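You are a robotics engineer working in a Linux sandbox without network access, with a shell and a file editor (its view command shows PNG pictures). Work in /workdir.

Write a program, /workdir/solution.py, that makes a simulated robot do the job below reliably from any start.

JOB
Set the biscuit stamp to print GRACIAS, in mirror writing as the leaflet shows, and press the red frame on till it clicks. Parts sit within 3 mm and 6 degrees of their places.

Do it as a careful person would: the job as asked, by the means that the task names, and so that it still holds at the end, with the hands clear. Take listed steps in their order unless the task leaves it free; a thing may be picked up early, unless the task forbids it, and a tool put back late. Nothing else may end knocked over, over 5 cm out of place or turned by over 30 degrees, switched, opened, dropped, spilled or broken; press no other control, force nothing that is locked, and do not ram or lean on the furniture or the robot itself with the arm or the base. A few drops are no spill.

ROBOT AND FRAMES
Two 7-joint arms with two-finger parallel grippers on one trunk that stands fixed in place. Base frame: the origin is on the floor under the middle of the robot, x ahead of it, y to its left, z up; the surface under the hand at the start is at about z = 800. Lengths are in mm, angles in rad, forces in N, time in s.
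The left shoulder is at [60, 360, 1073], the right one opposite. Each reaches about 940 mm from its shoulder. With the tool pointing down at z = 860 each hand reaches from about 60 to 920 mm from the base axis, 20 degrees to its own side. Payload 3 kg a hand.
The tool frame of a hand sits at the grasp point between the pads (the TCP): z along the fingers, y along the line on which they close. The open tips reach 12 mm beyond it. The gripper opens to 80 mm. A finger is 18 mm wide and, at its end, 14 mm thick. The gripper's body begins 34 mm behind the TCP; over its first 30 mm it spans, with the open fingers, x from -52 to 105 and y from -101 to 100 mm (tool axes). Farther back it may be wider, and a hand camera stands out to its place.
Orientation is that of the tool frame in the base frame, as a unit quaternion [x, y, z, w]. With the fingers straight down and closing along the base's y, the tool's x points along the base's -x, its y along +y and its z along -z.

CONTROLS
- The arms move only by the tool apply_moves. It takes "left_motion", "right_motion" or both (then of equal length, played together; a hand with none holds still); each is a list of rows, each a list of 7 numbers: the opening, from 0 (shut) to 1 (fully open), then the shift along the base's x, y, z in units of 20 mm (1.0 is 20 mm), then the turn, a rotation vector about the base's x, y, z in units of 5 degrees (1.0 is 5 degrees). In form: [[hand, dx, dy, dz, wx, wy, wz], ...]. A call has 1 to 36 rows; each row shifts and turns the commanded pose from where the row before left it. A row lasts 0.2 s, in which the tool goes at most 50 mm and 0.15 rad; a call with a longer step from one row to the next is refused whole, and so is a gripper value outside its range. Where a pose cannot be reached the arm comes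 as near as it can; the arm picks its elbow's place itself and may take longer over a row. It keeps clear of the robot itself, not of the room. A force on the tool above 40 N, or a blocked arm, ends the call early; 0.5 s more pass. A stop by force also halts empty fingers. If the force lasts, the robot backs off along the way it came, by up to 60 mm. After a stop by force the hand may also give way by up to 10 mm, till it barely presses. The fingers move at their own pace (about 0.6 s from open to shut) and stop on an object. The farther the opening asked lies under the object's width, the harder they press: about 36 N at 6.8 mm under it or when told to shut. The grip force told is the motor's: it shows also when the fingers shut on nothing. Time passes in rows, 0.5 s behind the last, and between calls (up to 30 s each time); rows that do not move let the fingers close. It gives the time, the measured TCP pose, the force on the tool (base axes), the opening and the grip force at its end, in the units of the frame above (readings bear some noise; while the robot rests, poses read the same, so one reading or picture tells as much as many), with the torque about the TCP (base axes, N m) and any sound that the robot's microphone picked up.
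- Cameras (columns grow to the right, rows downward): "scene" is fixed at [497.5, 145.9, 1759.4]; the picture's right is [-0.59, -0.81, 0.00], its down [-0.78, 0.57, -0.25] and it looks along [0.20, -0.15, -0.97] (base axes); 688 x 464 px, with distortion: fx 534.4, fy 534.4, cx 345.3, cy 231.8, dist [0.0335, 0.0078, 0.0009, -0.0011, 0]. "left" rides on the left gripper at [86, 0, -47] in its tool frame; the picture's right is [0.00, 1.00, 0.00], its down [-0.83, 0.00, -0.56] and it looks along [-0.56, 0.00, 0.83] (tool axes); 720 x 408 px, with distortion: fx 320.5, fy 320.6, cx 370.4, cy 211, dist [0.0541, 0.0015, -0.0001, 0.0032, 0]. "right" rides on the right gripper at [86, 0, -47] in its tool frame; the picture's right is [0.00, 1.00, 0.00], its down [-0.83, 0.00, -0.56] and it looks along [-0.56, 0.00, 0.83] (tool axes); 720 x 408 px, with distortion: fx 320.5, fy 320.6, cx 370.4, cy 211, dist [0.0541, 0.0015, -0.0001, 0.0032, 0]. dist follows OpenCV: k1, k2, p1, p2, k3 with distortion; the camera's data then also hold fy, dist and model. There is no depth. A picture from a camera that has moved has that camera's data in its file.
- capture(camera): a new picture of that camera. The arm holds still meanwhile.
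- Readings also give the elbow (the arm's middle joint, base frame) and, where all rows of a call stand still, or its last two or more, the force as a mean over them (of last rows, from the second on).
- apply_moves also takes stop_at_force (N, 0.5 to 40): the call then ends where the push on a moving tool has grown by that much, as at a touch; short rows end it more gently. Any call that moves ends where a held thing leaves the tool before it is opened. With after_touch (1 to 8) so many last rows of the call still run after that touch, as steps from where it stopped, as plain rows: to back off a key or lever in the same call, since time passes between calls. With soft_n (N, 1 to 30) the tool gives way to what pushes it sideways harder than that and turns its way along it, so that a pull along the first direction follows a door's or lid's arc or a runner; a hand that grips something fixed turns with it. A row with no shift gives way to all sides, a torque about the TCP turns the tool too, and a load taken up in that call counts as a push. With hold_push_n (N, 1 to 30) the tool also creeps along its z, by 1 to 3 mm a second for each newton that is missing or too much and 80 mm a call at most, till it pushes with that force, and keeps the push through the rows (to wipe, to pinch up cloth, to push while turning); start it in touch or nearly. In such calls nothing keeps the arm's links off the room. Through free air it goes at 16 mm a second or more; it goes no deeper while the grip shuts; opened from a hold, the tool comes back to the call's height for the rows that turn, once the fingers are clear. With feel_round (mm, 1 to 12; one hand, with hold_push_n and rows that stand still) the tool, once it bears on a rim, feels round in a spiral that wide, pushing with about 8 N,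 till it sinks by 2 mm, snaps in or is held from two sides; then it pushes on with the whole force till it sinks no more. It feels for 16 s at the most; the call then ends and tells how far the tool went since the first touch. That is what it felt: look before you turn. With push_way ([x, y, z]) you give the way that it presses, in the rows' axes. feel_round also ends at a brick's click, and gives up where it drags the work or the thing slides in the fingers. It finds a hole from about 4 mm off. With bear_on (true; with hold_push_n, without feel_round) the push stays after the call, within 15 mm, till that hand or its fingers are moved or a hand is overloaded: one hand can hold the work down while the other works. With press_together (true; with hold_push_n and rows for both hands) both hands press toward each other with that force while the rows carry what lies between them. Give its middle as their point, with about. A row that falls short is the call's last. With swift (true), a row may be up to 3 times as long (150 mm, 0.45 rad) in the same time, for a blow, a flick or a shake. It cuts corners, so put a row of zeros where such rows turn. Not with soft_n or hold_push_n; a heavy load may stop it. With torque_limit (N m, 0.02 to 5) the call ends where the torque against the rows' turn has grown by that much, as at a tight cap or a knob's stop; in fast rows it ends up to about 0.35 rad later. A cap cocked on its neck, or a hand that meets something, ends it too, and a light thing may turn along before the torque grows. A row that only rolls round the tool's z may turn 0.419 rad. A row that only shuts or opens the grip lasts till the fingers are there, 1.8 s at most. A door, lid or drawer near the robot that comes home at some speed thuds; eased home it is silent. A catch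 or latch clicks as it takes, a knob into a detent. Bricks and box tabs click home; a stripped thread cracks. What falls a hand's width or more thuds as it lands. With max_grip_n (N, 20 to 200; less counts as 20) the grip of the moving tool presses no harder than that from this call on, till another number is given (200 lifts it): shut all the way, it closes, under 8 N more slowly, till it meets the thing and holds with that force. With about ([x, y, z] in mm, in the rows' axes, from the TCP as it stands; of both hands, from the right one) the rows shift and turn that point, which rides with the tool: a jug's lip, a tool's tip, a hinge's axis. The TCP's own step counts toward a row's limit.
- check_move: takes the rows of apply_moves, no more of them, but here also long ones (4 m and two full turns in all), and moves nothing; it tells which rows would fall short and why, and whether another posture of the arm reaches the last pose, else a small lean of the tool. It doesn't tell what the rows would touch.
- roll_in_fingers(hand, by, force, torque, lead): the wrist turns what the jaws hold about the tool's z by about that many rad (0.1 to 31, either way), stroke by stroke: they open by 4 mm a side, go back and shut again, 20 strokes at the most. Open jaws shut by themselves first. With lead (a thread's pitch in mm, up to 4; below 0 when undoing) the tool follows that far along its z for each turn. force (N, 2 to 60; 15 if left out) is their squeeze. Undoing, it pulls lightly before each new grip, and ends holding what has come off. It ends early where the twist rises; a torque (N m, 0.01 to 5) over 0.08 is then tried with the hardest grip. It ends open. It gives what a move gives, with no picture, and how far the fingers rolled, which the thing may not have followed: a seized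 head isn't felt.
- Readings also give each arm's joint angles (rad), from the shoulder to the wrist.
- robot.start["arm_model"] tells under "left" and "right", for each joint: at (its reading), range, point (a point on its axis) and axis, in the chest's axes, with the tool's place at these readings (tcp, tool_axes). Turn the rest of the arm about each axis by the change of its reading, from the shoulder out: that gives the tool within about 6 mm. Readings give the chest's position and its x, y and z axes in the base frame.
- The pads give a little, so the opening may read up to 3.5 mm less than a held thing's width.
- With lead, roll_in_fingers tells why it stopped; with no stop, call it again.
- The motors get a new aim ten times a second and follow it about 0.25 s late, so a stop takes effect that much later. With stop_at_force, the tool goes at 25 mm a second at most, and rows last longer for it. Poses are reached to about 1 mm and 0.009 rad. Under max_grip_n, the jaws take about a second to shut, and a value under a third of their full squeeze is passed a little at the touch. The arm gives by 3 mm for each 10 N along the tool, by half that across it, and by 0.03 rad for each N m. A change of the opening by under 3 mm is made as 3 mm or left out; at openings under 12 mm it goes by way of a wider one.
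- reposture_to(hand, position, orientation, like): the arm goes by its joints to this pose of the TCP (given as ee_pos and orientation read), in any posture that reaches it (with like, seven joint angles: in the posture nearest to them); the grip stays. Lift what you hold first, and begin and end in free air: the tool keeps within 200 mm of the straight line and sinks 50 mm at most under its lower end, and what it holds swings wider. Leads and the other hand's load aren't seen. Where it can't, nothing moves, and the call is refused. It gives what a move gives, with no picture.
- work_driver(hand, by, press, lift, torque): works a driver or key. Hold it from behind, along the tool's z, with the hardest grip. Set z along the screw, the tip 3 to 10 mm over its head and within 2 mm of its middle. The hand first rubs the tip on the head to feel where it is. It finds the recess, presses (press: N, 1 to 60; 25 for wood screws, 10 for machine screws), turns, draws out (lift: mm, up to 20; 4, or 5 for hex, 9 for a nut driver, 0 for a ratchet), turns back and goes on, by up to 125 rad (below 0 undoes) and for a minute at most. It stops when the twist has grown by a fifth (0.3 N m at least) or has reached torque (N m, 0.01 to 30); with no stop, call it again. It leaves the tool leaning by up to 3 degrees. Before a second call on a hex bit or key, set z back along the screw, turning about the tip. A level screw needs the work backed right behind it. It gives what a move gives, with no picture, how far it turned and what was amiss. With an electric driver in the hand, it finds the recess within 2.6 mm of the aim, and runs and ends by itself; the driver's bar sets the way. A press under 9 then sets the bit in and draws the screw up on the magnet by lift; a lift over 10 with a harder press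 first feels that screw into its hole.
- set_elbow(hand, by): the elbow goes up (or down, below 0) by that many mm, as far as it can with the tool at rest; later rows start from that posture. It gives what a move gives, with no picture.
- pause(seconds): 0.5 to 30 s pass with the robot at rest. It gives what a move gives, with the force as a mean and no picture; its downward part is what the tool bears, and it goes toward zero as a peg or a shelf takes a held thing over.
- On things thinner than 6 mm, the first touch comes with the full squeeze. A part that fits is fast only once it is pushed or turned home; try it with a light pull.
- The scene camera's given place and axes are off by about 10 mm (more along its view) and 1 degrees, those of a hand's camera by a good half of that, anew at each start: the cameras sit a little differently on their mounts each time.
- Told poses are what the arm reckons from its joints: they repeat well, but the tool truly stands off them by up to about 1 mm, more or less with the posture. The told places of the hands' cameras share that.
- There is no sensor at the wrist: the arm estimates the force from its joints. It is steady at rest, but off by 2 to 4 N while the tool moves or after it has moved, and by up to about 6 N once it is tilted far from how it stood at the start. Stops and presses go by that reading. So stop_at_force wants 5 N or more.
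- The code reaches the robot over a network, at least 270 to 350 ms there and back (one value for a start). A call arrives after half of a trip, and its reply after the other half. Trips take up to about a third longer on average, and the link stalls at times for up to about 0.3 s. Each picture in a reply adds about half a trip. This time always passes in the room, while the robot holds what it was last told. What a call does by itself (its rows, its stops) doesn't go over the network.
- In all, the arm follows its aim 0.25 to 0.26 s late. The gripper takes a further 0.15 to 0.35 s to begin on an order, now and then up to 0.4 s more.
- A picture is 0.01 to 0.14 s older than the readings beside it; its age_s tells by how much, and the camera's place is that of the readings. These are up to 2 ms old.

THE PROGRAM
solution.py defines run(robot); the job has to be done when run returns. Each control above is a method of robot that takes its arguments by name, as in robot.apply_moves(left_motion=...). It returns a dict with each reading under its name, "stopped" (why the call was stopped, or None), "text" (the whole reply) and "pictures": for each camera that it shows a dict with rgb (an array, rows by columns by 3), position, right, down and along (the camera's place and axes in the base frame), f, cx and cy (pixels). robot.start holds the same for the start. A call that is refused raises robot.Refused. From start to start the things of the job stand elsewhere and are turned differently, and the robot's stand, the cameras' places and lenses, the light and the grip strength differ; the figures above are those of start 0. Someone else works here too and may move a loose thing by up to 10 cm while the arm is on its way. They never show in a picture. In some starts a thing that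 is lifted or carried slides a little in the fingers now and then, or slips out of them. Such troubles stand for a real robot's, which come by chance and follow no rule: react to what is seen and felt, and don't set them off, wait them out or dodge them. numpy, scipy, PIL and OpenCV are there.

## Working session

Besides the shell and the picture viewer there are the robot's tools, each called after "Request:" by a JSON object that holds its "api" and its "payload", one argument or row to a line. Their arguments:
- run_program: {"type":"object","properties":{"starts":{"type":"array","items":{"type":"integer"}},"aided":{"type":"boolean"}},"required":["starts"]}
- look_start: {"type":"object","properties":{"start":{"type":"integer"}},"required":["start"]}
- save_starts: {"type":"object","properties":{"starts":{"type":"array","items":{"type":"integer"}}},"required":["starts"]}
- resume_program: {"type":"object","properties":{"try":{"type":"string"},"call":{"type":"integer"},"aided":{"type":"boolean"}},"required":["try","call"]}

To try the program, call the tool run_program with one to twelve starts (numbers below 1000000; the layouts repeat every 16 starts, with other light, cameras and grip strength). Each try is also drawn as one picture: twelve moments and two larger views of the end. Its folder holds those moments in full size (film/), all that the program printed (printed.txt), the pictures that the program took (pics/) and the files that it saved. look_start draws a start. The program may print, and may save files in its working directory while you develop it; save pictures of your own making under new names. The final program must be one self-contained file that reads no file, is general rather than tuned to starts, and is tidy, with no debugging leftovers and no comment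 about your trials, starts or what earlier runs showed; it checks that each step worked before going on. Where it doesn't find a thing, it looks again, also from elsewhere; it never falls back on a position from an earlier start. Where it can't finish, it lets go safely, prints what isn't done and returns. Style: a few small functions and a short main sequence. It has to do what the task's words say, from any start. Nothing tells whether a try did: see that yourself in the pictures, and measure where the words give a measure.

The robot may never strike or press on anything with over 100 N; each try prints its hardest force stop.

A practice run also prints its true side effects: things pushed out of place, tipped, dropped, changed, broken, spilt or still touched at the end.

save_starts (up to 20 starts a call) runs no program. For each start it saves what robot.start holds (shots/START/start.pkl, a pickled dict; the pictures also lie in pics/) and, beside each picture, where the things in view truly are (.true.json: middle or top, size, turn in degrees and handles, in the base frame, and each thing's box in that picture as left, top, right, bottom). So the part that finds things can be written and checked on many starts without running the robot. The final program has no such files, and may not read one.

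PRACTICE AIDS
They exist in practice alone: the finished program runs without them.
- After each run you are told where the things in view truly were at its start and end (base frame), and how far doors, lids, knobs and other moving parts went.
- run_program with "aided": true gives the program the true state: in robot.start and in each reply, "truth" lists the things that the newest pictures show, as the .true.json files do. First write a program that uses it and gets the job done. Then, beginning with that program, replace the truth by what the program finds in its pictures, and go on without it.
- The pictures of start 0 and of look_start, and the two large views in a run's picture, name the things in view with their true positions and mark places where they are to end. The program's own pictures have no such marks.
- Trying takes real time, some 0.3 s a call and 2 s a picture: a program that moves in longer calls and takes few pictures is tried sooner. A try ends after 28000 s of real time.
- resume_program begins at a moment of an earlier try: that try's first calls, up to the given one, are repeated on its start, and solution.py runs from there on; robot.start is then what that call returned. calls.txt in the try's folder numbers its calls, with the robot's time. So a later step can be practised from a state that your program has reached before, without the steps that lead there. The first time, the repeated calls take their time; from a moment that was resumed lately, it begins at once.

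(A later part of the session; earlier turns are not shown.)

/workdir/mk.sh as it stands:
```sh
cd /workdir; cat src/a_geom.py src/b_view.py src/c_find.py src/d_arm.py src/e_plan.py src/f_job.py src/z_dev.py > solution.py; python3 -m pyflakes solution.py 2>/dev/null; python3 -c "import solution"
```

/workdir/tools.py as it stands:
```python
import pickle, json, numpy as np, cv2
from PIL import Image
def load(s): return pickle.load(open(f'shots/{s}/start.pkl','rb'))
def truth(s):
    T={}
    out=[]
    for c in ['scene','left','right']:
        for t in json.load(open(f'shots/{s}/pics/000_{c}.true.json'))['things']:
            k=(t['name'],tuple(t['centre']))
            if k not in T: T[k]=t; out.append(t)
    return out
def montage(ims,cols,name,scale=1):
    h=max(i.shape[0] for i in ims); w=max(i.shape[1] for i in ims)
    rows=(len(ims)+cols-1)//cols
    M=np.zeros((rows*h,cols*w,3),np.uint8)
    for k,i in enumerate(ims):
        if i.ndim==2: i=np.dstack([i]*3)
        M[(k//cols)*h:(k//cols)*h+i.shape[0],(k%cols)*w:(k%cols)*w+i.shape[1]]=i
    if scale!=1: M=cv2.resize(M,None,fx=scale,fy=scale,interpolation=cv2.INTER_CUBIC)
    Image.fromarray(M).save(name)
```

```bash
cd /workdir && cat src/f_job.py src/z_dev.py
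```

```text
# ---------------------------------------------------------------- keeping track of things

def varied(poses, count):
    """A few of the poses whose orientations differ most, with the camera's steepest among them."""
    flat = poses[:, :3, :3].reshape(-1, 9)
    chosen = [poses[:, 2, 0].argmax()]
    while len(chosen) < count:
        chosen.append(norm(flat[:, None] - flat[chosen], axis=2).min(1).argmax())
    return poses[chosen]


class Bench:
    """The arms, and what is known about the things in front of them."""

    def __init__(self, robot):
        self.arms, self.scene = [Arm(robot, name) for name in ("left", "right")], Camera(robot, "scene")
        self.ground, self.random = Relief(np.full(Relief.SIZE, TABLE + 240, np.float32)), np.random.default_rng(0)
        self.board = self.leaflet = self.block = self.frame = None
        self.loose, self.letters, self.clicked = [], set(), False

    def tiles(self):
        return [t for t in self.loose if t.shape is TILE]

    def scenery(self, without=None):
        return [t for t in self.loose + [self.board, self.leaflet] if t is not without]

    def relief(self, without=None):
        return self.ground.among([t for t in self.loose if t is not without])

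    def seat(self, letters):
        """Count the tiles in these pockets as a part of the block."""
        self.letters, self.block.shape = letters, stamp(letters)

    def send(self, arm, goal):
        """Move one arm, with the other out of its way."""
        relief = self.relief()
        for other in self.arms:
            if other is not arm:
                other.park(relief)
        arm.go(goal, relief)

    def look_round(self, arm, point, distances, count, relief):
        """Pictures of a point from several sides, as far as the arm gets there."""
        poses, views = arm.lookouts(point, distances, relief), []
        poses = varied(poses, count) if len(poses) else [arm.pose]
        for T in sorted(poses, key=lambda T: arm.side * arm.coordinates(T[None])[0, 5]):
            with suppress(Trouble):
                arm.go(T, relief)
            views.append(arm.look())
            if arm.load:
                views[-1] = views[-1].without(arm.load)
        arm.park(relief)
        return views

    def tour(self):
        """Pictures from above with the arms out of the way, and from both hands from several sides."""
        for arm in self.arms:
            arm.rise()
            arm.opening = 0 if arm.load else 80
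            arm.park(self.relief())
        views = [self.scene.look()]
        board, relief = find_board(views), Relief()
        relief.add(apply(board.pose, corners([box(700, 400, 0, 110)])))
        for y in range(0, 200, 10):
            relief.add(apply(board.pose, corners([((-255, 140 + y, 0), (255, 400, min(1.38 * y + 10, 260)))])))
        for arm in self.arms:
            target = board.place + (0, 90 * arm.side, 0) + self.random.uniform(-20, 20, 3)
            views += self.look_round(arm, target, (270, 330), 5, relief.among([]))
        return views

    def survey(self):
        """Find everything anew."""
        views, cameras = self.tour(), [self.scene] + [arm.camera for arm in self.arms]
        held = [arm.load for arm in self.arms if arm.load]
        self.board = calibrate(views, cameras)
        self.leaflet, self.loose = find_leaflet(views, self.board), []
        for name, find in (("block", find_block), ("frame", find_frame)):
            if getattr(self, name) not in held:
                part, agreement = find(views, self.board, self.leaflet, self.scenery())
                note('survey', name, agreement, step_between(np.eye(4), inv(self.board.pose) @ part.pose))
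                if agreement < 0.42:
                    raise Trouble("the %s is not to be seen" % name)
                setattr(self, name, part)
                self.loose.append(part)
        self.ground = find_relief(views, self.board, self.leaflet, self.loose)
        found = [self.tile_among([spot], views) for spot in self.spots(views, 0.45)]
        self.loose += [tile for tile in found if tile and tile.letter]
        fit(self.loose + [self.board], views, (5, 4, 3, 3, 2, 2, 1.5), self.scenery(), cameras + views)
        if not held:
            self.read_word(views)
            self.ground = find_relief(views, self.board, self.leaflet, self.loose)
            self.search(views)
        for tile in self.tiles():
            tile.pose = levelled(tile.pose)
        self.ground = find_relief(views, self.board, self.leaflet, self.loose)
        note('SURVEY', ''.join(t.letter or '?' for t in self.tiles()), sorted(self.letters))

    def spots(self, views, least):
        """Where tiles may lie that are not known yet."""
        known = Relief(np.where(self.ground.heights > TABLE + 100, self.ground.heights, np.float32(TABLE))).among(self.loose)
        return tile_spots(views, self.board, self.leaflet, self.block, known, least)

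    def tile_among(self, spots, views):
        """The likeliest tile at one of these spots, or None."""
        relief = Relief().among([self.board, self.block, self.frame])
        found = [find_tile(spot, views, relief, self.scenery()) for spot in spots]
        for (m, t), spot in zip(found, spots):
            if not t or m < 0.85 or not t.letter or lean_of(t.pose) > 5:
                note('  spot', apply(inv(self.board.pose), spot[:3, 3]), m, *([t.letter, apply(inv(self.board.pose) @ t.pose, MIDDLE), lean_of(t.pose)] if t else []))
        return max(found, key=lambda pair: pair[0], default=(0, None))[1]

    def lacking(self):
        """Whether there are too few tiles for the rest of the word."""
        found = Counter(tile.letter for tile in self.tiles())
        wanted = Counter(letter for index, letter in enumerate(WORD) if index not in self.letters)
        return sum((wanted - found).values()) > found[None]

    def search(self, views):
        """As long as tiles are lacking, look closely at the spots where one may lie."""
        tried = []
        while self.lacking() and len(tried) < 6:
            points = [s[:3, 3] for s in self.spots(views, 0) if all(norm(s[:3, 3] - point) > 15 for point in tried)]
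            if not points:
                return
            tried.append(points[0])
            note('CLOSER', apply(inv(self.board.pose), points[0]))
            relief = self.relief()
            arm = max(self.arms, key=lambda arm: len(arm.lookouts(points[0], (180, 230), relief)))
            close = self.look_round(arm, points[0], (180, 230), 4, relief)
            fit(self.loose + [self.board], close, (4, 3, 2, 2), self.scenery(), close, firmness=(30,) * 6)
            views += close
            self.read_word(views)
            tile = self.tile_among([s for s in self.spots(views, 0) if norm(s[:3, 3] - points[0]) < 30][:2], views)
            self.loose += [tile] if tile else []

    def read_word(self, views):
        """See which letters sit in their pockets. A new word is set so that it stands upright below the leaflet."""
        readings = []
        for block in (Thing(BLOCK, self.block.pose @ turn(z=yaw)) for yaw in (0, 180)):
            letters = {i for i in range(len(WORD)) if holds(block, i, views, self.scenery(self.block))}
            readings.append((len(letters) + block.pose[:3, 1] @ self.board.pose[:3, 1] / 3, block.pose, letters))
        _, self.block.pose, letters = max(readings, key=lambda reading: reading[0])
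        self.seat(letters)

    def track(self, arm, thing):
        """Take a close picture, and bring the poses of a resting thing and of the arm's load up to date."""
        view, others = arm.look(), self.scenery(thing)
        if arm.load:
            arm.measure_load(view)
            others.append(arm.load)

        def support(guess):
            tiles = [guess] if thing.shape is TILE else [Thing(TILE, pockets(guess, i)[0]) for i in self.letters]
            return redness(guess, [view]) if thing is self.frame else sum(read_letter(t, [view], others) for t in tiles)

        if thing.shape is TILE:
            guesses = [nudged(thing.pose, np.array([x, y, 0, 0, 0, yaw]))
                       for (x, y), yaw in product([(0, 0), *product((-2, 2), repeat=2)], (0, -12, 12))]
        else:
            guesses = [thing.pose @ shift(x, y) for x, y in [(0, 0), *product(range(-6, 7, 2), (-1.5, 1.5))]]
        found, agreement = best_fit(thing.shape, guesses, [view], CLOSE, others, support, firmness=(0.1, 0.1, 30, 10, 10, 0.05))
        note('track', kind(thing), agreement, step_between(thing.pose, found.pose), lean_of(found.pose))
        if agreement < 0.42:
            raise Trouble("the %s is not where it was" % thing.shape.name)
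        thing.pose, thing.letter = found.pose, found.letter or thing.letter
        return view

    def inspect(self):
        """Read the word from above, and make sure that it is whole."""
        choices, relief = [], self.relief()
        for arm in self.arms:
            for T in arm.lookouts(self.block.place + self.random.uniform(-15, 15, 3), (170, 220), relief):
                eye = inv(self.block.pose) @ T @ arm.eye
                choices.append((abs(eye[0, 0]) - eye[2, 2] - norm(step_between(arm.pose, T)) / 2000, arm, T))
        _, arm, T = max(choices, key=lambda choice: choice[0])
        with suppress(Trouble):
            self.send(arm, T)
        view = self.track(arm, self.frame if self.clicked else self.block)
        if self.clicked:
            self.block.pose = self.frame.pose @ shift(z=12)
        self.read_word([view])
        if len(self.letters) < len(WORD):
            raise Trouble("the word is not whole")


# ---------------------------------------------------------------- handling

def approach(bench, arm, thing, pose):
    """Look at a thing from this pose, and tell whether it is what and where it was taken to be."""
    known = copy(thing)
    bench.send(arm, pose)
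    bench.track(arm, thing)
    return thing.letter == known.letter and sits_at(thing, [known.pose], 8, 15)


def take(bench, arm, thing, grasp):
    """Grip a thing and lift it, unless a close look calls for a new plan."""
    arm.opening = grasp.opening
    if not approach(bench, arm, thing, shift(z=45) @ thing.pose @ grasp.pose):
        return
    goal = thing.pose @ grasp.pose
    up = unit((0, 0, 1) - goal[:3, 1] * goal[2, 1])
    arm.slide(shift(*32 * up) @ goal)
    free = arm.lower(goal, 4, 8)
    note('at', free, step_between(goal, arm.pose))
    if not free and norm(step_between(goal, arm.pose)[:3]) > 3:
        raise Trouble("something is in the way of the fingers")
    arm.seize(thing, grasp)
    bench.loose.remove(thing)
    arm.slide(shift(z=45) @ arm.pose)


def release(bench, arm):
    thing, arm.load = arm.load, None
    arm.grip(arm.grasp.opening)
    thing.pose = arm.pose @ arm.hold
    bench.loose.append(thing)
    arm.slide(shift(z=45) @ arm.pose)
    return thing


def set_down(bench, arm, place):
    """Put the load down, and see how it has come to rest."""
    goal = place @ inv(arm.hold)
    bench.send(arm, shift(z=30) @ goal)
    free = arm.lower(shift(z=0.5) @ goal, 3, 6)
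    note('down', free, step_between(goal, arm.pose))
    if arm.pose[2, 3] - goal[2, 3] > 10:
        raise Trouble("something is in the way of the " + arm.load.shape.name)
    thing = release(bench, arm)
    if thing.shape is TILE:
        thing.pose = settled(thing.pose)
    thing.pose = shift(z=surface(bench.board, thing.place) - apply(thing.pose, thing.shape.corners)[:, 2].min()) @ thing.pose
    bench.track(arm, thing)


def drag(bench, tile):
    """Press a finger tip on a tile and draw it into the open."""
    arm, finger, way = plan_drag(tile, bench.arms, bench.board, bench.relief(tile))
    note('DRAG', kind(tile), arm.name, finger.opening, arm.coordinates(finger.pose[None])[0], way)
    arm.opening = finger.opening
    if not approach(bench, arm, tile, shift(z=28) @ top_of(tile, way) @ finger.pose @ shift(z=-20)):
        return
    goal = top_of(tile, way) @ finger.pose
    arm.slide(shift(z=16) @ goal)
    free = arm.lower(shift(z=-5) @ goal, 1.5, 6)
    note('touch', free, step_between(goal, arm.pose))
    if free or arm.pose[2, 3] > goal[2, 3] + 6:
        raise Trouble("the finger did not come down on the tile")
    arm.follow([shift(*share * way - (0, 0, 2)) @ arm.pose for share in np.linspace(0, 1, 21)])
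    note('dragged', step_between(goal, arm.pose), [l for l in arm.text.split('\n') if l.startswith(arm.name + '_force')])
    tile.pose = shift(*way) @ tile.pose
    arm.slide(shift(z=28) @ arm.pose @ shift(z=-20))
    bench.track(arm, tile)


def turn_over(bench, frame):
    """Take a frame that lies on its back or side, and pass it to the other hand, which takes it by its top."""
    if frame in bench.loose:
        choices, merit = offers(bench.arms, frame, bench.relief(frame))
        arm, choice = np.unravel_index(merit.argmax(), merit.shape)
        take(bench, bench.arms[arm], frame, choices[choice])
    giver, taker = sorted(bench.arms, key=lambda arm: arm.load is not frame)
    if not giver.load:
        return
    giver.measure_load(giver.look())
    pose, grasp = plan_handover(giver, taker, bench.relief())
    note('HANDOVER', giver.name, pose[:3, 3], giver.coordinates((pose @ inv(giver.hold))[None])[0], taker.coordinates((pose @ grasp.pose)[None])[0])
    bench.send(giver, pose @ inv(giver.hold))
    frame.pose, taker.opening = giver.pose @ giver.hold, 80
    taker.go(frame.pose @ grasp.pose @ shift(z=-60), bench.relief())
    free = taker.lower(frame.pose @ grasp.pose, 5, 10)
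    note('at', free, step_between(frame.pose @ grasp.pose, taker.pose))
    taker.seize(frame, grasp)
    giver.load = None
    giver.grip(giver.grasp.opening)
    giver.slide(giver.pose @ shift(z=-60))


def carry(bench, thing, goals, finish, least=-np.inf):
    """Take a thing, at a grasp of at least this merit, to a goal or to a place on the way there."""
    relief, holders = bench.relief(thing), [arm for arm in bench.arms if arm.load is thing]
    goals = goals or spare_places(thing.shape, bench.board, relief)
    if holders:
        choices = holders, [holders[0].grasp._replace(squared=inv(holders[0].hold), neat=True)], np.zeros((1, 1))
    else:
        choices = bench.arms, *offers(bench.arms, thing, relief, least)
    arm, grasp, place, last = plan(thing, *choices, goals, bench.board, relief)
    note('PLAN', kind(thing), arm.name, grasp[2:], 180 - lean_of(thing.pose @ grasp.pose), 180 - lean_of(place @ grasp.squared), last)
    if not holders:
        take(bench, arm, thing, grasp)
    if arm.load:
        (finish if last else set_down)(bench, arm, place)


def face_up(frame, arms):
    """Whether the frame lies with its top up, or is held by its top."""
    holds = [arm.hold for arm in arms if arm.load is frame]
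    return (DOWN @ holds[0] if holds else frame.pose)[2, 2] > 0.6


def advance(bench, things, goals=None, finish=set_down):
    """Make one move that brings one of the things nearer to a goal, or without goals, out of the way.

    A secure grasp is best; a tile that offers none is drawn into the open, if that can be done.
    """
    if bench.frame in things and not face_up(bench.frame, bench.arms):
        return turn_over(bench, bench.frame)
    moves = [(carry, t, goals, finish, -4) for t in things] + [(drag, t) for t in things if t in bench.tiles()]
    for move, *arguments in moves + [(carry, t, goals, finish) for t in things]:
        with suppress(NoWay):
            return move(bench, *arguments)
    raise NoWay("no hand can get at a part")


def mate(bench, arm, place, entry, spread):
    """Lower the load to its place in the block, whose rim it passes `entry` above that.

    Where the load lands on the rim it is tried again a little aside; the height at which it landed
    tells how far the camera misjudged it along the line of sight.
    """
    seat, misses = inv(bench.block.pose) @ place, []

    def tool(height, aside=(0, 0)):
        return bench.block.pose @ shift(*aside, height) @ seat @ inv(arm.hold)

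    def height():
        return arm.pose[2, 3] - tool(0)[2, 3]

    bench.send(arm, tool(entry + 34))
    for attempt in range(12):
        view = bench.track(arm, bench.block)
        ray = unit(arm.load.place - view.pose[:3, 3]) @ bench.block.pose[:3, :3]
        aside = np.mean(misses[-3:] or [0]) * ray[:2] * ray[2] / (ray[2] ** 2 + 0.05)
        aside += spread * np.sqrt(attempt) * np.array([1.5 * np.cos(2.4 * attempt), np.sin(2.4 * attempt)])
        arm.slide(tool(entry + 20, aside))
        for level, step in ((entry + 6, 5), (entry + 2.5, 3), (-2, 1.5)):
            if not arm.lower(tool(level, aside), step, 6):
                break
        if 1.5 < height() < entry - 3:
            arm.lower(shift(z=-height() - 2) @ arm.pose, 1, 10)
        note('MATE', attempt, aside, step_between(tool(0), arm.pose) @ np.kron(np.eye(2), bench.block.pose[:3, :3]))
        if height() < 2.5:
            return
        misses += [height() - entry + 0.5] * int(abs(height() - entry) < 3)
        arm.slide(tool(entry + 34))
    raise Trouble("the %s does not go into its place" % arm.load.shape.name)


def insert(bench, arm, place):
    """Set the tile in the hand into its pocket, and see that it sits there."""
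    index = min(range(len(WORD)), key=lambda i: norm(step_between(pockets(bench.block, i)[0], place)[:3]))
    mate(bench, arm, place, 9, 0.35)
    bench.loose.remove(release(bench, arm))
    bench.seat(bench.letters | {index})
    if not holds(bench.block, index, [bench.track(arm, bench.block)], bench.scenery(bench.block)):
        raise Trouble("the letter %s does not sit in its pocket" % WORD[index])


def press(bench, arm, place):
    """Set the frame in the hand over the letters and press it till it clicks."""
    mate(bench, arm, place, 12, 0.7)
    for force in (30, 34, 37):
        arm.lower(shift(z=-14) @ arm.pose, 1, force)
        bench.clicked = "snap" in arm.text or "click" in arm.text
        note('PRESS', force, bench.clicked, step_between(place @ inv(arm.hold), arm.pose))
        if bench.clicked:
            release(bench, arm).pose = seats(bench.block)[0]
            return
    raise Trouble("the frame does not click")


# ---------------------------------------------------------------- the job

def strays(bench):
    """What is left in a hand, or has come to lie on the block."""
    def on_block(thing):
        return (abs(apply(inv(bench.block.pose) @ thing.pose, thing.shape.points))[:, :2] < (93, 26)).all(1).any()

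    return [arm.load for arm in bench.arms if arm.load] or [t for t in bench.loose if t is not bench.block and on_block(t)]


def place_block(bench):
    """Move a block that is tilted, overhangs or is hard to reach to a better place."""
    block, choices = bench.block, [g for g in GRASPS["tile"] if g.width == 22]
    places = [pockets(block, index)[0] for index in range(len(WORD))]
    reach = merits(bench.arms, places, choices, bench.relief()).max((0, 2))
    note('reach', reach)
    handy = np.delete(reach, list(bench.letters)).min(initial=0) > -2
    for _ in range(4):
        if handy and lean_of(block.pose) < 2.5 and np.ptp(surface(bench.board, apply(block.pose, 0.95 * BLOCK.corners))) == 0:
            return
        advance(bench, [block])
        handy = True
        if not bench.letters and block.pose[:3, 1] @ bench.board.pose[:3, 1] < 0:
            block.pose = block.pose @ turn(z=180)


def set_letter(bench, index):
    """Bring a tile with this letter of the word into its pocket. Tiles that can't be read are stood up first."""
    for _ in range(10):
        if index in bench.letters:
            return
        right, unread = ([t for t in bench.tiles() if t.letter == letter] for letter in (WORD[index], None))
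        if not right + unread:
            raise Trouble("no tile with the letter %s is to be seen" % WORD[index])
        try:
            advance(bench, sorted(right, key=lambda t: -t.pose[2, 2]), pockets(bench.block, index), insert)
        except NoWay:
            advance(bench, unread)
    raise Trouble("the letter %s is not set" % WORD[index])


def press_frame(bench):
    for _ in range(5):
        advance(bench, [bench.frame], seats(bench.block), press)
        if bench.clicked:
            return
    raise Trouble("the frame is not on")


def assemble(bench):
    """Look at everything, and go on with the job from where it stands."""
    bench.survey()
    if strays(bench):
        advance(bench, strays(bench))
        return
    with suppress(NoWay):
        place_block(bench)
    for index in range(len(WORD)):
        set_letter(bench, index)
    bench.inspect()
    press_frame(bench)
    bench.inspect()


def leave(bench, arm):
    """Put down what the hand still holds, and take it out of the way."""
    arm.rise()
    if arm.load:
        advance(bench, [arm.load])
    arm.park(bench.relief())


def attempt(step, *arguments):
    try:
        step(*arguments)
    except Trouble as trouble:
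        print("Trouble:", trouble)
        note('TROUBLE', trouble)


def run(robot):
    bench = Bench(robot)
    for _ in range(ROUNDS):
        if not bench.clicked:
            attempt(assemble, bench)
    for arm in bench.arms:
        attempt(leave, bench, arm)
    missing = [letter for index, letter in enumerate(WORD) if index not in bench.letters]
    if missing:
        print("Not seen in their pockets:", " ".join(missing))
    print("The frame has clicked on." if bench.clicked else "Not done: the frame is not pressed on.")


import pickle, traceback, os
LOG, NOTES, LAST, MATES = [], [], {}, []
def note(*a):
    def f(x):
        if isinstance(x, (tuple, list)): return '(' + ' '.join(map(f, x)) + ')'
        if isinstance(x, np.ndarray): return '[' + ' '.join('%.1f' % v for v in x.ravel()) + ']'
        return '%.2f' % x if isinstance(x, float) else str(x)
    if a[0] == 'MATE': MATES.append((len(LOG) - 1, LAST['r']))
    NOTES.append('%d/%d %.0fs ' % (LAST.get('n', 0), len(LOG) - 1, LAST.get('clock', 0)) + ' '.join(map(f, a)))
def kind(t): return 'tile ' + (t.letter or '?') if t.shape is TILE else t.shape.name
class Spy:
    def __init__(s, robot): s.robot, s.start, s.Refused = robot, robot.start, robot.Refused
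    def __getattr__(s, name):
        def call(**k):
            LAST['n'] = LAST.get('n', 0) + 1
            r = getattr(s.robot, name)(**k)
            LAST['clock'] = r.get('clock', LAST.get('clock', 0))
            if name == 'capture':
                b = LAST['bench']; c = [a.camera for a in b.arms] + [b.scene]
                ts = b.loose + [a.load for a in b.arms if a.load]
                st = dict(things=[(kind(t), t.pose, t.letter) for t in ts], clicked=b.clicked, seated=sorted(b.letters),
                          grasps={a.name: tuple(a.grasp) if a.grasp else None for a in b.arms}, cams={x.name: (x.mount, x.cast) for x in c},
                          arms={a.name: (a.width, a.hold if a.load else None, ts.index(a.load) if a.load else None) for a in b.arms},
                          fixed=(b.board.pose, b.leaflet.pose) if b.leaflet else None)
                pic = dict(r['pictures'][k['camera']]); pic['rgb'] = cv2.imencode('.png', pic['rgb'])[1]
                LOG.append(dict(cam=k['camera'], pic=pic, truth=r.get('truth'), r=LAST.get('r'), st=st, n=LAST['n']))
            else:
                LAST['r'] = {a: v for a, v in r.items() if a not in ('pictures', 'truth')}
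                odd = [l for l in r['text'].split('\n') if any(w in l.lower() for w in ('reach', 'heard', 'click', 'thud', 'slip', 'blocked')) and not l.startswith('stopped')]
                if odd or r['stopped'] and 'changed by as much' not in r['stopped']: note('  !', name, str(r['stopped'])[:70], [l[:90] for l in odd])
            return r
        return call
_run, _init = run, Bench.__init__
def _spy_init(self, robot):
    LAST['bench'] = self; now = robot.start
    if now.get('clock', 0) > 1:
        robot.start = pickle.load(open('/workdir/runs/%s/log.pkl' % open('/workdir/resume.txt').read().strip(), 'rb'))['start']; LAST['start'] = robot.start
    _init(self, robot)
    if now.get('clock', 0) > 1:
        self.ground = Relief(np.full(Relief.SIZE, TABLE + 70, np.float32))
        for a in self.arms: a.read(now); a.aim, a.settled = a.pose, 0
Bench.__init__ = _spy_init
def run(robot):
    try:
        _run(Spy(robot))
    except Exception:
        note(traceback.format_exc()); print(traceback.format_exc()[-150:])
    finally:
        pickle.dump(dict(log=LOG, mates=MATES, start={k: v for k, v in LAST.get('start', robot.start).items()}), open('log.pkl', 'wb'))
        open('notes.txt', 'w').write('\n'.join(NOTES) + '\n')
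```

```bash
cd /workdir && sh mk.sh; sed -n 236,252p runs/023_start9/calls.txt | cut -c1-150; cat brief.py
```

```text
236 561.5 s apply_moves
237 565.4 s apply_moves
238 567.4 s reposture_to
239 567.7 s capture
240 569.6 s apply_moves
241 572.2 s apply_moves
242 574.0 s apply_moves
243 575.4 s apply_moves
244 577.7 s apply_moves
245 578.7 s apply_moves
246 582.8 s apply_moves
247 583.1 s capture
248 588.5 s apply_moves
249 588.9 s capture
250 593.1 s apply_moves
251 593.4 s capture
252 598.1 s apply_moves
import sys,re
for run in sys.argv[1:]:
    print('==',run); line=''
    for l in open(f'runs/{run}/notes.txt'):
        w=l.split(); 
        if len(w)<3: continue
        tag=w[2]
        if tag=='PLAN':
            print(line); m=re.match(r'.*PLAN (?:tile )?(\S+) (\w)\w+ \((\S+) (\S+) (\S+) (\w)\w+\) (\S+) (\S+) (\w)',l); line='%s %s %s g%s/%s%s %2.0f>%2.0f%s'%(w[0],m[1],m[2],m[3],m[4],'' if m[6]=='T' else '!',float(m[7]),float(m[8]),'' if m[9]=='T' else ' stage'); first=True
        elif tag=='DRAG': print(line); line=w[0]+' '+' '.join(w[2:])
        elif tag in('touch','dragged'): line+=' '+' '.join(w[2:7])
        elif tag=='at': line+=' at%s%s'%('' if w[3]=='True' else 'X',w[6])
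        elif tag=='width': line+=' w'+w[3][:-1]
        elif tag=='load':
            v=re.findall(r'-?\d+\.\d+',l.split('load')[1]); v=list(map(float,v))
            if first or max(abs(v[1]),abs(v[3]))>0.8 or abs(v[5])>2: line+=' L%.2f(%.1f %.1f p%.0f)'%(v[0],v[1],v[3],v[5])
            first=False
        elif tag=='MATE': v=re.findall(r'-?\d+\.\d+',l.split(']')[1]); line+=' '+v[2]
        elif tag=='PRESS': line+=' P'+w[3]+w[4][0]+w[7]
        elif tag=='TROUBLE': line+='\n  '+w[0]+' T:'+' '.join(w[3:])
        elif tag=='SURVEY': line+='\n  '+w[0]+' S:'+' '.join(w[3:])
        elif tag=='!' and 'snap' not in l: line+=' !'+' '.join(w[4:])[:50]
    print(line)
```

Request:
{"api": "resume_program", "payload": {
  "try": "023_start9",
  "call": 245,
  "aided": true
}}

```text
start 9: the program ran to its end; ended at 1270 s after 205 calls; force stops 0; side effects: ls frame is still touched; picture: runs/024_start9/film.png
truly, at the start (base frame, mm): stamp block middle [770.0, -70.0, 831.0], turned -90.0 degrees; letter g tile middle [630.0, -338.0, 812.0], turned 71.0 degrees; letter r tile middle [623.0, -26.0, 824.0], turned 32.0 degrees; letter a tile middle [680.0, -321.0, 812.0], turned 146.0 degrees; letter c tile middle [803.0, 113.0, 824.0], turned -28.0 degrees; letter i tile middle [797.0, -260.0, 824.0], turned -172.0 degrees; letter a tile middle [816.0, 64.0, 824.0], turned 135.0 degrees; letter s tile middle [686.0, -141.0, 824.0], turned -2.0 degrees; stamp frame middle [557.0, -7.0, 817.0], turned 90.0 degrees; wooden biscuit press middle [615.0, 405.0, 843.0], turned 90.0 degrees; letter p tile middle [690.0, -260.0, 824.0], turned 92.0 degrees; letter u tile middle [685.0, 120.0, 824.0], turned -87.0 degrees; dough ball middle [747.0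, -355.0, 820.0]; dough ball middle [753.0, -433.0, 820.0]; weighing scale middle [888.0, 350.0, 858.0], turned 90.0 degrees; white thread middle [664.0, -458.0, 801.0]
truly, at the end (base frame, mm): stamp block middle [771.0, -70.0, 831.0], turned -90.0 degrees; letter g tile middle [771.0, -135.0, 854.0], turned -90.0 degrees; letter r tile middle [771.0, -114.0, 854.0], turned -90.0 degrees; letter a tile middle [771.0, -92.0, 854.0], turned -90.0 degrees; letter c tile middle [771.0, -69.0, 854.0], turned -90.0 degrees; letter i tile middle [771.0, -48.0, 854.0], turned -90.0 degrees; letter a tile middle [771.0, -25.0, 854.0], turned -90.0 degrees; letter s tile middle [772.0, -4.0, 854.0], turned -90.0 degrees; stamp frame middle [631.0, 9.0, 846.0], turned -76.0 degrees; small green board middle [710.0, -70.0, 806.0], turned -90.0 degrees; letter e tile middle [770.0, 65.0, 824.0], turned -91.0 degrees; letter u tile middle [685.0, 120.0, 824.0], turned -87.0 degrees; letter p tile middle [690.0, -260.0, 824.0], turned 92.0 degrees; wooden biscuit press middle [615.0, 405.0, 843.0], turned 90.0 degrees; stamp leaflet middle [975.0, -60.0, 933.0], turned -90.0 degrees; dough ball middle [747.0, -355.0, 820.0]
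Trouble: no hand can get at the frame
Trouble: no hand can get at the frame
Trouble: no hand can get at the frame
Trouble: no hand can get at the frame
Trouble: the frame is not where it was
Trouble: the frame does not click
Trouble: the right hand did not get where it should
Not done: the frame is not pressed on.
```

```bash
cd /workdir && cat runs/024_start9/notes.txt | cut -c1-220
```

```text
24/10 644s survey block 0.73 [0.0 60.4 38.9 -1.0 0.0 0.0]
24/10 644s survey frame 0.55 [-9.3 -30.2 18.6 175.6 0.2 0.2]
24/10 644s SURVEY PEU (0 1 2 3 4 5 6)
24/10 644s reach [-0.4 -0.4 -0.4 -0.5 -0.5 -0.8 -1.1]
26/11 668s track block 0.84 [0.2 -0.3 -0.0 0.0 0.0 0.1] 0.61
26/11 668s TROUBLE no hand can get at the frame
54/22 740s survey block 0.77 [-0.1 60.3 38.7 -0.3 -0.1 -0.0]
54/22 740s survey frame 0.57 [-9.4 -30.7 18.1 176.1 0.0 0.0]
54/22 740s SURVEY PEU (0 1 2 3 4 5 6)
54/22 740s reach [-0.3 -0.3 -0.3 -0.4 -0.5 -0.8 -1.1]
57/23 771s track block 0.86 [-0.3 -0.2 0.0 0.0 -0.0 0.1] 0.44
57/23 771s TROUBLE no hand can get at the frame
82/34 838s survey block 0.75 [-0.1 60.4 38.9 0.4 -0.1 -0.0]
82/34 838s survey frame 0.56 [-9.3 -30.4 18.6 175.9 0.2 0.5]
82/34 838s SURVEY PEU (0 1 2 3 4 5 6)
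82/34 838s reach [-0.3 -0.3 -0.3 -0.4 -0.5 -0.7 -1.0]
84/35 866s track block 0.91 [-0.5 0.4 0.0 -0.0 0.1 0.0] 0.29
84/35 866s TROUBLE no hand can get at the frame
108/46 932s survey block 0.78 [-0.1 60.2 38.9 -0.2 -0.0 0.0]
108/46 932s survey frame 0.62 [-9.1 -30.7 18.4 176.4 0.0 0.3]
108/46 932s SURVEY PEU (0 1 2 3 4 5 6)
108/46 932s reach [-0.3 -0.3 -0.3 -0.4 -0.5 -0.7 -1.0]
110/47 959s track block 0.94 [-0.3 -0.9 -0.0 -0.1 0.0 0.0] 0.34
110/47 959s TROUBLE no hand can get at the frame
136/58 1028s survey block 0.73 [-0.1 60.4 38.6 -0.3 -0.0 -0.0]
136/58 1028s survey frame 0.64 [-9.5 -32.4 18.3 -177.2 -0.2 -0.0]
136/58 1028s SURVEY PEU (0 1 2 3 4 5 6)
136/58 1028s reach [-0.4 -0.4 -0.4 -0.4 -0.5 -0.8 -1.1]
138/59 1055s track block 0.90 [-0.7 0.0 0.0 -0.0 0.0 0.1] 0.56
141/60 1066s track frame 0.39 [0.7 -1.0 -0.1 -0.0 0.1 -0.1] 177.24
141/60 1066s TROUBLE the frame is not where it was
169/71 1138s survey block 0.73 [-0.2 60.4 38.7 -0.2 -0.0 -0.1]
169/71 1138s survey frame 0.60 [-9.0 -32.5 18.4 -177.1 -0.3 0.2]
169/71 1138s SURVEY PUE (0 1 2 3 4 5 6)
169/71 1138s reach [-0.3 -0.3 -0.3 -0.4 -0.5 -0.7 -1.0]
172/72 1167s track block 0.82 [-1.1 -0.2 0.0 -0.0 0.1 0.1] 0.33
175/73 1178s track frame 0.48 [1.1 -0.8 -0.0 -0.0 0.0 -0.1] 177.86
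177/73 1183s at True [-0.1 -0.5 0.2 -0.1 0.4 -0.2]
178/73 1185s width 43.40 44
180/74 1187s load 0.52 [-0.2 -0.0 1.0 0.2 0.0 -0.3] alt 0.55 [-0.3 0.4 0.7] 0.52
180/74 1187s HANDOVER left [600.0 0.0 980.0] [600.0 3.2 979.8 -90.0 0.3 89.5] [600.0 -17.0 1035.0 90.0 0.0 -90.0]
186/74 1214s at True [0.4 -0.1 -0.1 -0.1 0.3 0.0]
187/74 1216s width 43.40 44
189/74 1219s PLAN frame right (44 56 0.00 True) 90.00 0.33 True
195/75 1242s load 0.58 [-1.4 0.3 8.4 0.4 3.6 -0.2] 0.40
195/75 1242s track block 0.56 [0.5 1.5 -0.0 0.0 0.0 -0.2] 0.37
199/75 1251s MATE 0 [0.0 0.0] [0.0 -0.2 0.3 0.2 0.1 0.0]
200/75 1255s PRESS 30 False [0.7 1.7 -0.6 0.6 0.0 0.0]
201/75 1259s PRESS 34 False [1.4 2.1 -0.7 0.6 0.0 0.1]
202/75 1263s PRESS 37 False [2.1 2.3 -0.7 0.6 -0.0 0.2]
202/75 1263s TROUBLE the frame does not click
203/75 1265s PLAN frame right (44 56 0.00 True) 4.07 3.55 True
205/75 1270s TROUBLE the right hand did not get where it should
```

View /workdir/runs/024_start9/film.png

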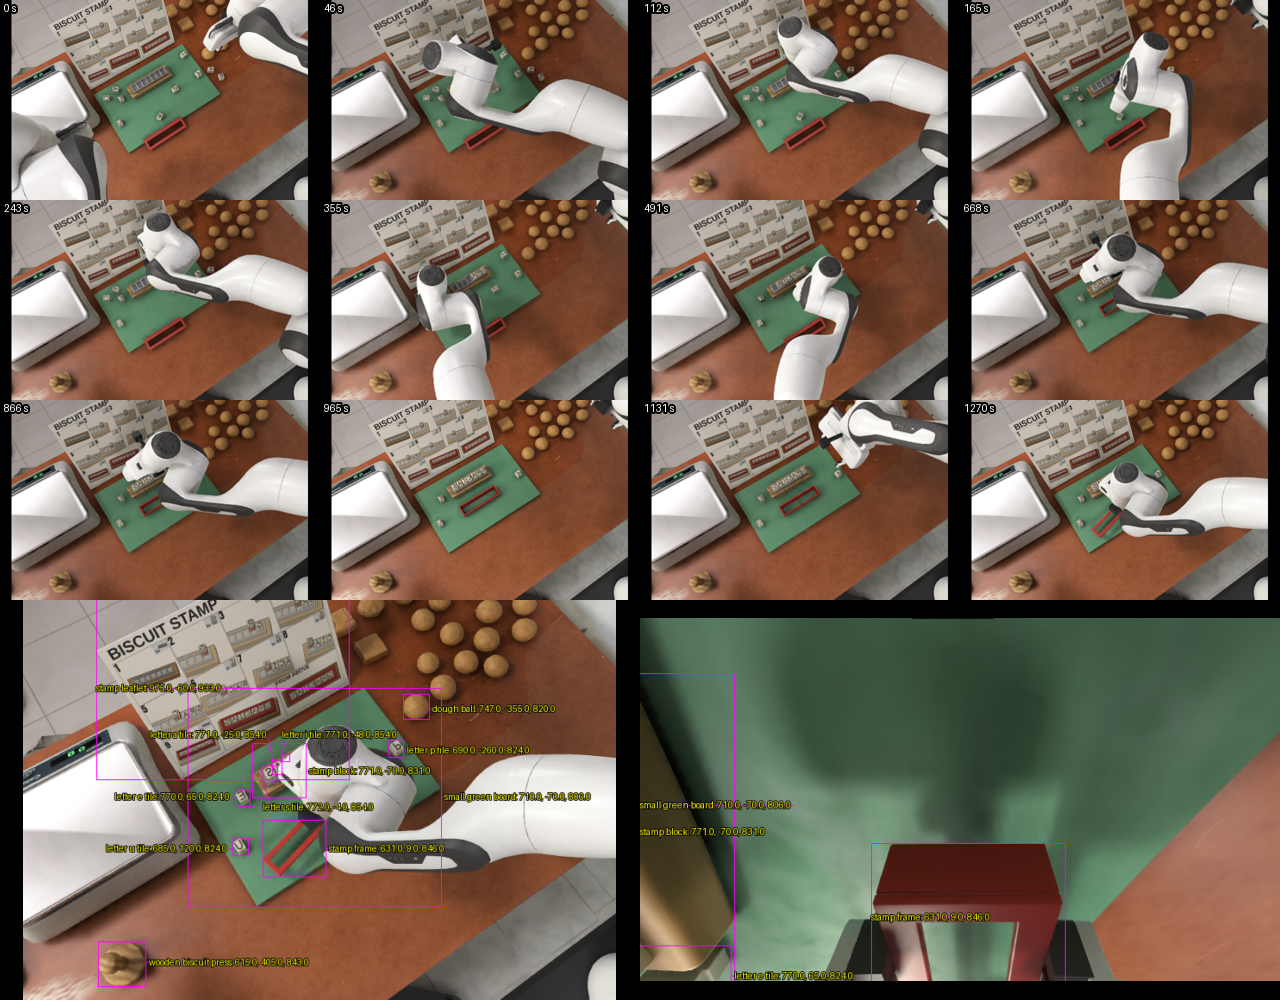

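```bash
cd /workdir; ls runs/024_start9; tail -8 runs/024_start9/calls.txt; cat runs/024_start9/printed.txt | tail; cat off.py replay.py t16.py
```

```text
calls.txt
film
film.png
log.pkl
notes.txt
pics
printed.txt
solution.py
443 1247.4 s apply_moves
444 1250.9 s apply_moves
445 1255.0 s apply_moves
446 1259.2 s apply_moves
447 1263.4 s apply_moves
448 1264.9 s apply_moves
449 1268.3 s apply_moves
450 1269.5 s apply_moves
Trouble: no hand can get at the frame
Trouble: no hand can get at the frame
Trouble: no hand can get at the frame
Trouble: no hand can get at the frame
Trouble: the frame is not where it was
Trouble: the frame does not click
Trouble: the right hand did not get where it should
Not done: the frame is not pressed on.
# offline harness
import pickle, glob, types, numpy as np, cv2, time
from tools import montage, truth
np.set_printoptions(suppress=True,precision=2,linewidth=200)
def lib(parts='a_geom b_view c_find d_arm'):
    S=types.ModuleType('S')
    for p in parts.split(): exec(compile(open(f'/workdir/src/{p}.py').read(),p+'.py','exec'),S.__dict__)
    return S
SURV={0:'009',3:'009',**{n:'012' for n in (1,4,5,6,7,8,10,11,12,13,14)}}
def survey(S,n):
    D=pickle.load(open(f'runs/{SURV[n]}_start{n}/log.pkl','rb'))
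    class R:
        start=D['start']
        def capture(s,camera): return dict(s.r,pictures={camera:s.pic})
    r=R(); arms={k:S.Arm(r,k) for k in('left','right')}; scene=S.Camera(r,'scene'); views=[]; T={}
    for l in D['log']:
        r.pic=l['pic']; r.r=l['r']
        if l['cam']=='scene': views.append(S.View(scene,r.pic))
        else: arms[l['cam']].read(l['r']); views.append(arms[l['cam']].look())
        for t in l['truth']: T[(t['name'],tuple(np.round(np.array(t['centre'])/5)))]=t
    return views,[arms['left'].camera,arms['right'].camera,scene],list(T.values()),arms
def overlay(S,v,things,sc=3,pad=12,crop=True,col=(255,0,255)):
    im=cv2.resize(v.image,None,fx=sc,fy=sc,interpolation=cv2.INTER_CUBIC).clip(0,255).astype(np.uint8); U=[]
    for t in things:
        P=S.apply(t.pose,t.shape.points); u=v.project(P); U.append(u); u=u[~t.hides(P,v.pose[:3,3])]
        for p in u:
            if abs(p).max()<5000: cv2.circle(im,tuple(np.round((p+.5)*sc-.5).astype(int)),1 if sc>3 else 0,col,-1)
    if not crop: return im
    u=np.concatenate(U); lo=np.maximum(u.min(0)-pad,0); hi=np.maximum(u.max(0)+pad,lo+5)
    return im[int(lo[1]*sc):int(hi[1]*sc),int(lo[0]*sc):int(hi[0]*sc)]
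def restore(S,n):
    V,C,T,A=survey(S,n); m,b,lf,bl,fr,tl=pickle.load(open('things/%d.pkl'%n,'rb'))
    for c,(mt,cast) in zip(C,m): c.mount,c.cast=mt,cast
    for v,mt in zip(V,m[3:]): v.mount=mt
    return V,C,T,A,S.Thing(S.BOARD,b),S.Thing(S.LEAFLET,lf),S.Thing(S.BLOCK,bl),S.Thing(S.FRAME,fr),[S.Thing(S.TILE,p,l) for p,l in tl]
def fitw(im,w,h):
    if im.size==0: return np.zeros((h,w,3),np.uint8)
    k=min(w/im.shape[1],h/im.shape[0]); return cv2.resize(im,None,fx=k,fy=k,interpolation=cv2.INTER_AREA if k<1 else cv2.INTER_CUBIC)
_D={}
def cams(st,name):
    m,c=st['cams'][name]; return m,(c if isinstance(c,tuple) else (c,0))
def logged(S,run,k):
    """view k of a logged run, with the things as they were known just before it"""
    if run not in _D: _D[run]=pickle.load(open(f'runs/{run}/log.pkl','rb'))
    D=_D[run]; l=D['log'][k]; pic=dict(l['pic']); pic['rgb']=cv2.imdecode(pic['rgb'],1); st=l['st']
    class R:
        start=D['start'] if 'left' in D['start'].get('pictures',{}) else pickle.load(open('shots/%s/start.pkl'%run.split('start')[1],'rb'))
        def capture(s,camera): return dict(l['r'],pictures={camera:pic})
    shapes={len(x.points):x for x in (S.TILE,S.BLOCK,S.FRAME)}; shapes.update({342:S.BLOCK,430:S.FRAME,'block':S.BLOCK,'frame':S.FRAME})
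    things=[S.Thing(S.stamp(st['seated']) if n=='block' and 'seated' in st else shapes.get(n,S.TILE),p,le) for n,p,le in st['things']]
    arm=None
    if l['cam']=='scene': c=S.Camera(R(),'scene'); c.mount,c.cast=cams(st,'scene'); v=S.View(c,pic)
    else:
        arm=S.Arm(R(),l['cam']); arm.camera.mount,arm.camera.cast=cams(st,l['cam']); arm.read(l['r']); arm.width,arm.hold,i=st['arms'][l['cam']]
        if i is not None: arm.load=things[i]
        v=arm.look()
    v.raw=pic['rgb']; v.truth=l['truth']; v.reply=l['r']
    return v,arm,things,([S.Thing(S.BOARD,st['fixed'][0]),S.Thing(S.LEAFLET,st['fixed'][1])] if st['fixed'] else [])
def zoom(S,v,things,box,sc=4,dots=True):
    x0,y0,x1,y1=box; im=cv2.resize(v.raw[y0:y1,x0:x1],None,fx=sc,fy=sc,interpolation=cv2.INTER_CUBIC)
    for t,col in zip(things,[(255,0,255),(0,255,255),(255,255,0)]*9):
        P=S.apply(t.pose,t.shape.points); u=v.project(P); ok=v.shows(u)
        for o in things: ok&=~o.hides(P,v.pose[:3,3])
        for p in u[ok]: cv2.circle(im,tuple(np.round((p-(x0,y0)+.5)*sc-.5).astype(int)),1,col,-1)
    return im
# offline replay of logged surveys
from off import *
import off, re
def full(verbose=False):
    S=lib('a_geom b_view c_find d_arm e_plan f_job')
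    def f(x):
        if isinstance(x,(tuple,list)): return '('+' '.join(map(f,x))+')'
        if isinstance(x,np.ndarray): return '['+' '.join('%.1f'%v for v in x.ravel())+']'
        return '%.2f'%x if isinstance(x,float) else str(x)
    S.note=(lambda *a:print(' '.join(map(f,a)))) if verbose else (lambda *a:None)
    S.kind=lambda t:'tile '+(t.letter or '?') if t.shape is S.TILE else t.shape.name
    return S
def data(run):
    if run not in off._D: off._D[run]=pickle.load(open(f'runs/{run}/log.pkl','rb'))
    return off._D[run]
def surveys(run): return [k for k,l in enumerate(data(run)['log']) if l['cam']=='scene']
def tour_at(S,run,k0,fresh=False):
    """bench and the views of the tour that begins with picture k0"""
    D=data(run)
    class R:
        start=D['start'] if 'left' in D['start'].get('pictures',{}) else pickle.load(open('shots/%s/start.pkl'%run.split('start')[1],'rb'))
        def capture(s,camera): return dict(pictures={camera:s.pic})
    r=R(); b=S.Bench(r); A={a.name:a for a in b.arms}; views=[]; T={}
    for c in [b.scene]+[a.camera for a in b.arms]:
        if not fresh: c.mount,c.cast=cams(D['log'][k0]['st'],c.name)
    for l in D['log'][k0:k0+11]:
        r.pic=dict(l['pic']); r.pic['rgb']=cv2.imdecode(r.pic['rgb'],1)
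        if l['cam']=='scene': views.append(b.scene.look())
        else: A[l['cam']].read(l['r']); views.append(A[l['cam']].look())
        views[-1].raw=r.pic['rgb']
        for t in l['truth'] or []: T[(t['name'],tuple(np.round(np.array(t['centre'])/5)))]=t
    for a in b.arms: a.pose=S.shift(620,480*a.side,1130)@S.turn(z=-90*a.side)@S.DOWN; a.width=80
    b.truth=list(T.values()); b.views=views; b.tour=lambda *a:list(views); b.look_round=lambda *a:[S.copy(views[0])]
    return b
def bench_at(S,run,k0):
    b=tour_at(S,run,k0); b.survey(); return b
def topview(S,b,name='v/a.png',extra=()):
    """relief in board axes"""
    P=S.apply(b.board.pose,S.grid(np.arange(-460,460),np.arange(-400,300),0)); r=b.relief(); h=r.under(P,r.heights)
    im=cv2.applyColorMap(np.uint8(np.clip((h-800)*2,0,255)),cv2.COLORMAP_JET).transpose(1,0,2)[::-1].copy()
    for t in b.loose:
        p=S.apply(S.inv(b.board.pose),t.place); cv2.putText(im,S.kind(t).replace('tile ',''),(int(p[0]+470),int(300-p[1])),0,.5,(255,255,255))
    return im
from off import *
import sys
S=lib('a_geom b_view c_find d_arm e_plan'); S.note=lambda *a:None
ims=[]
for a in sys.argv[1:]:
    run,k=a.split(':'); v,arm,things,fx=logged(S,run,int(k))
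    im=zoom(S,v,things,(160,0,560,400),1) if arm else cv2.resize(zoom(S,v,things,(112,0,576,464),1),(400,400)); cv2.putText(im,a[4:],(5,15),0,.5,(255,255,0)); ims.append(im)
while len(ims)%4: ims.append(ims[0]*0)
cv2.imwrite('v/a.png',np.concatenate([np.concatenate(ims[i:i+4],1) for i in range(0,len(ims),4)])[...,::-1])
```

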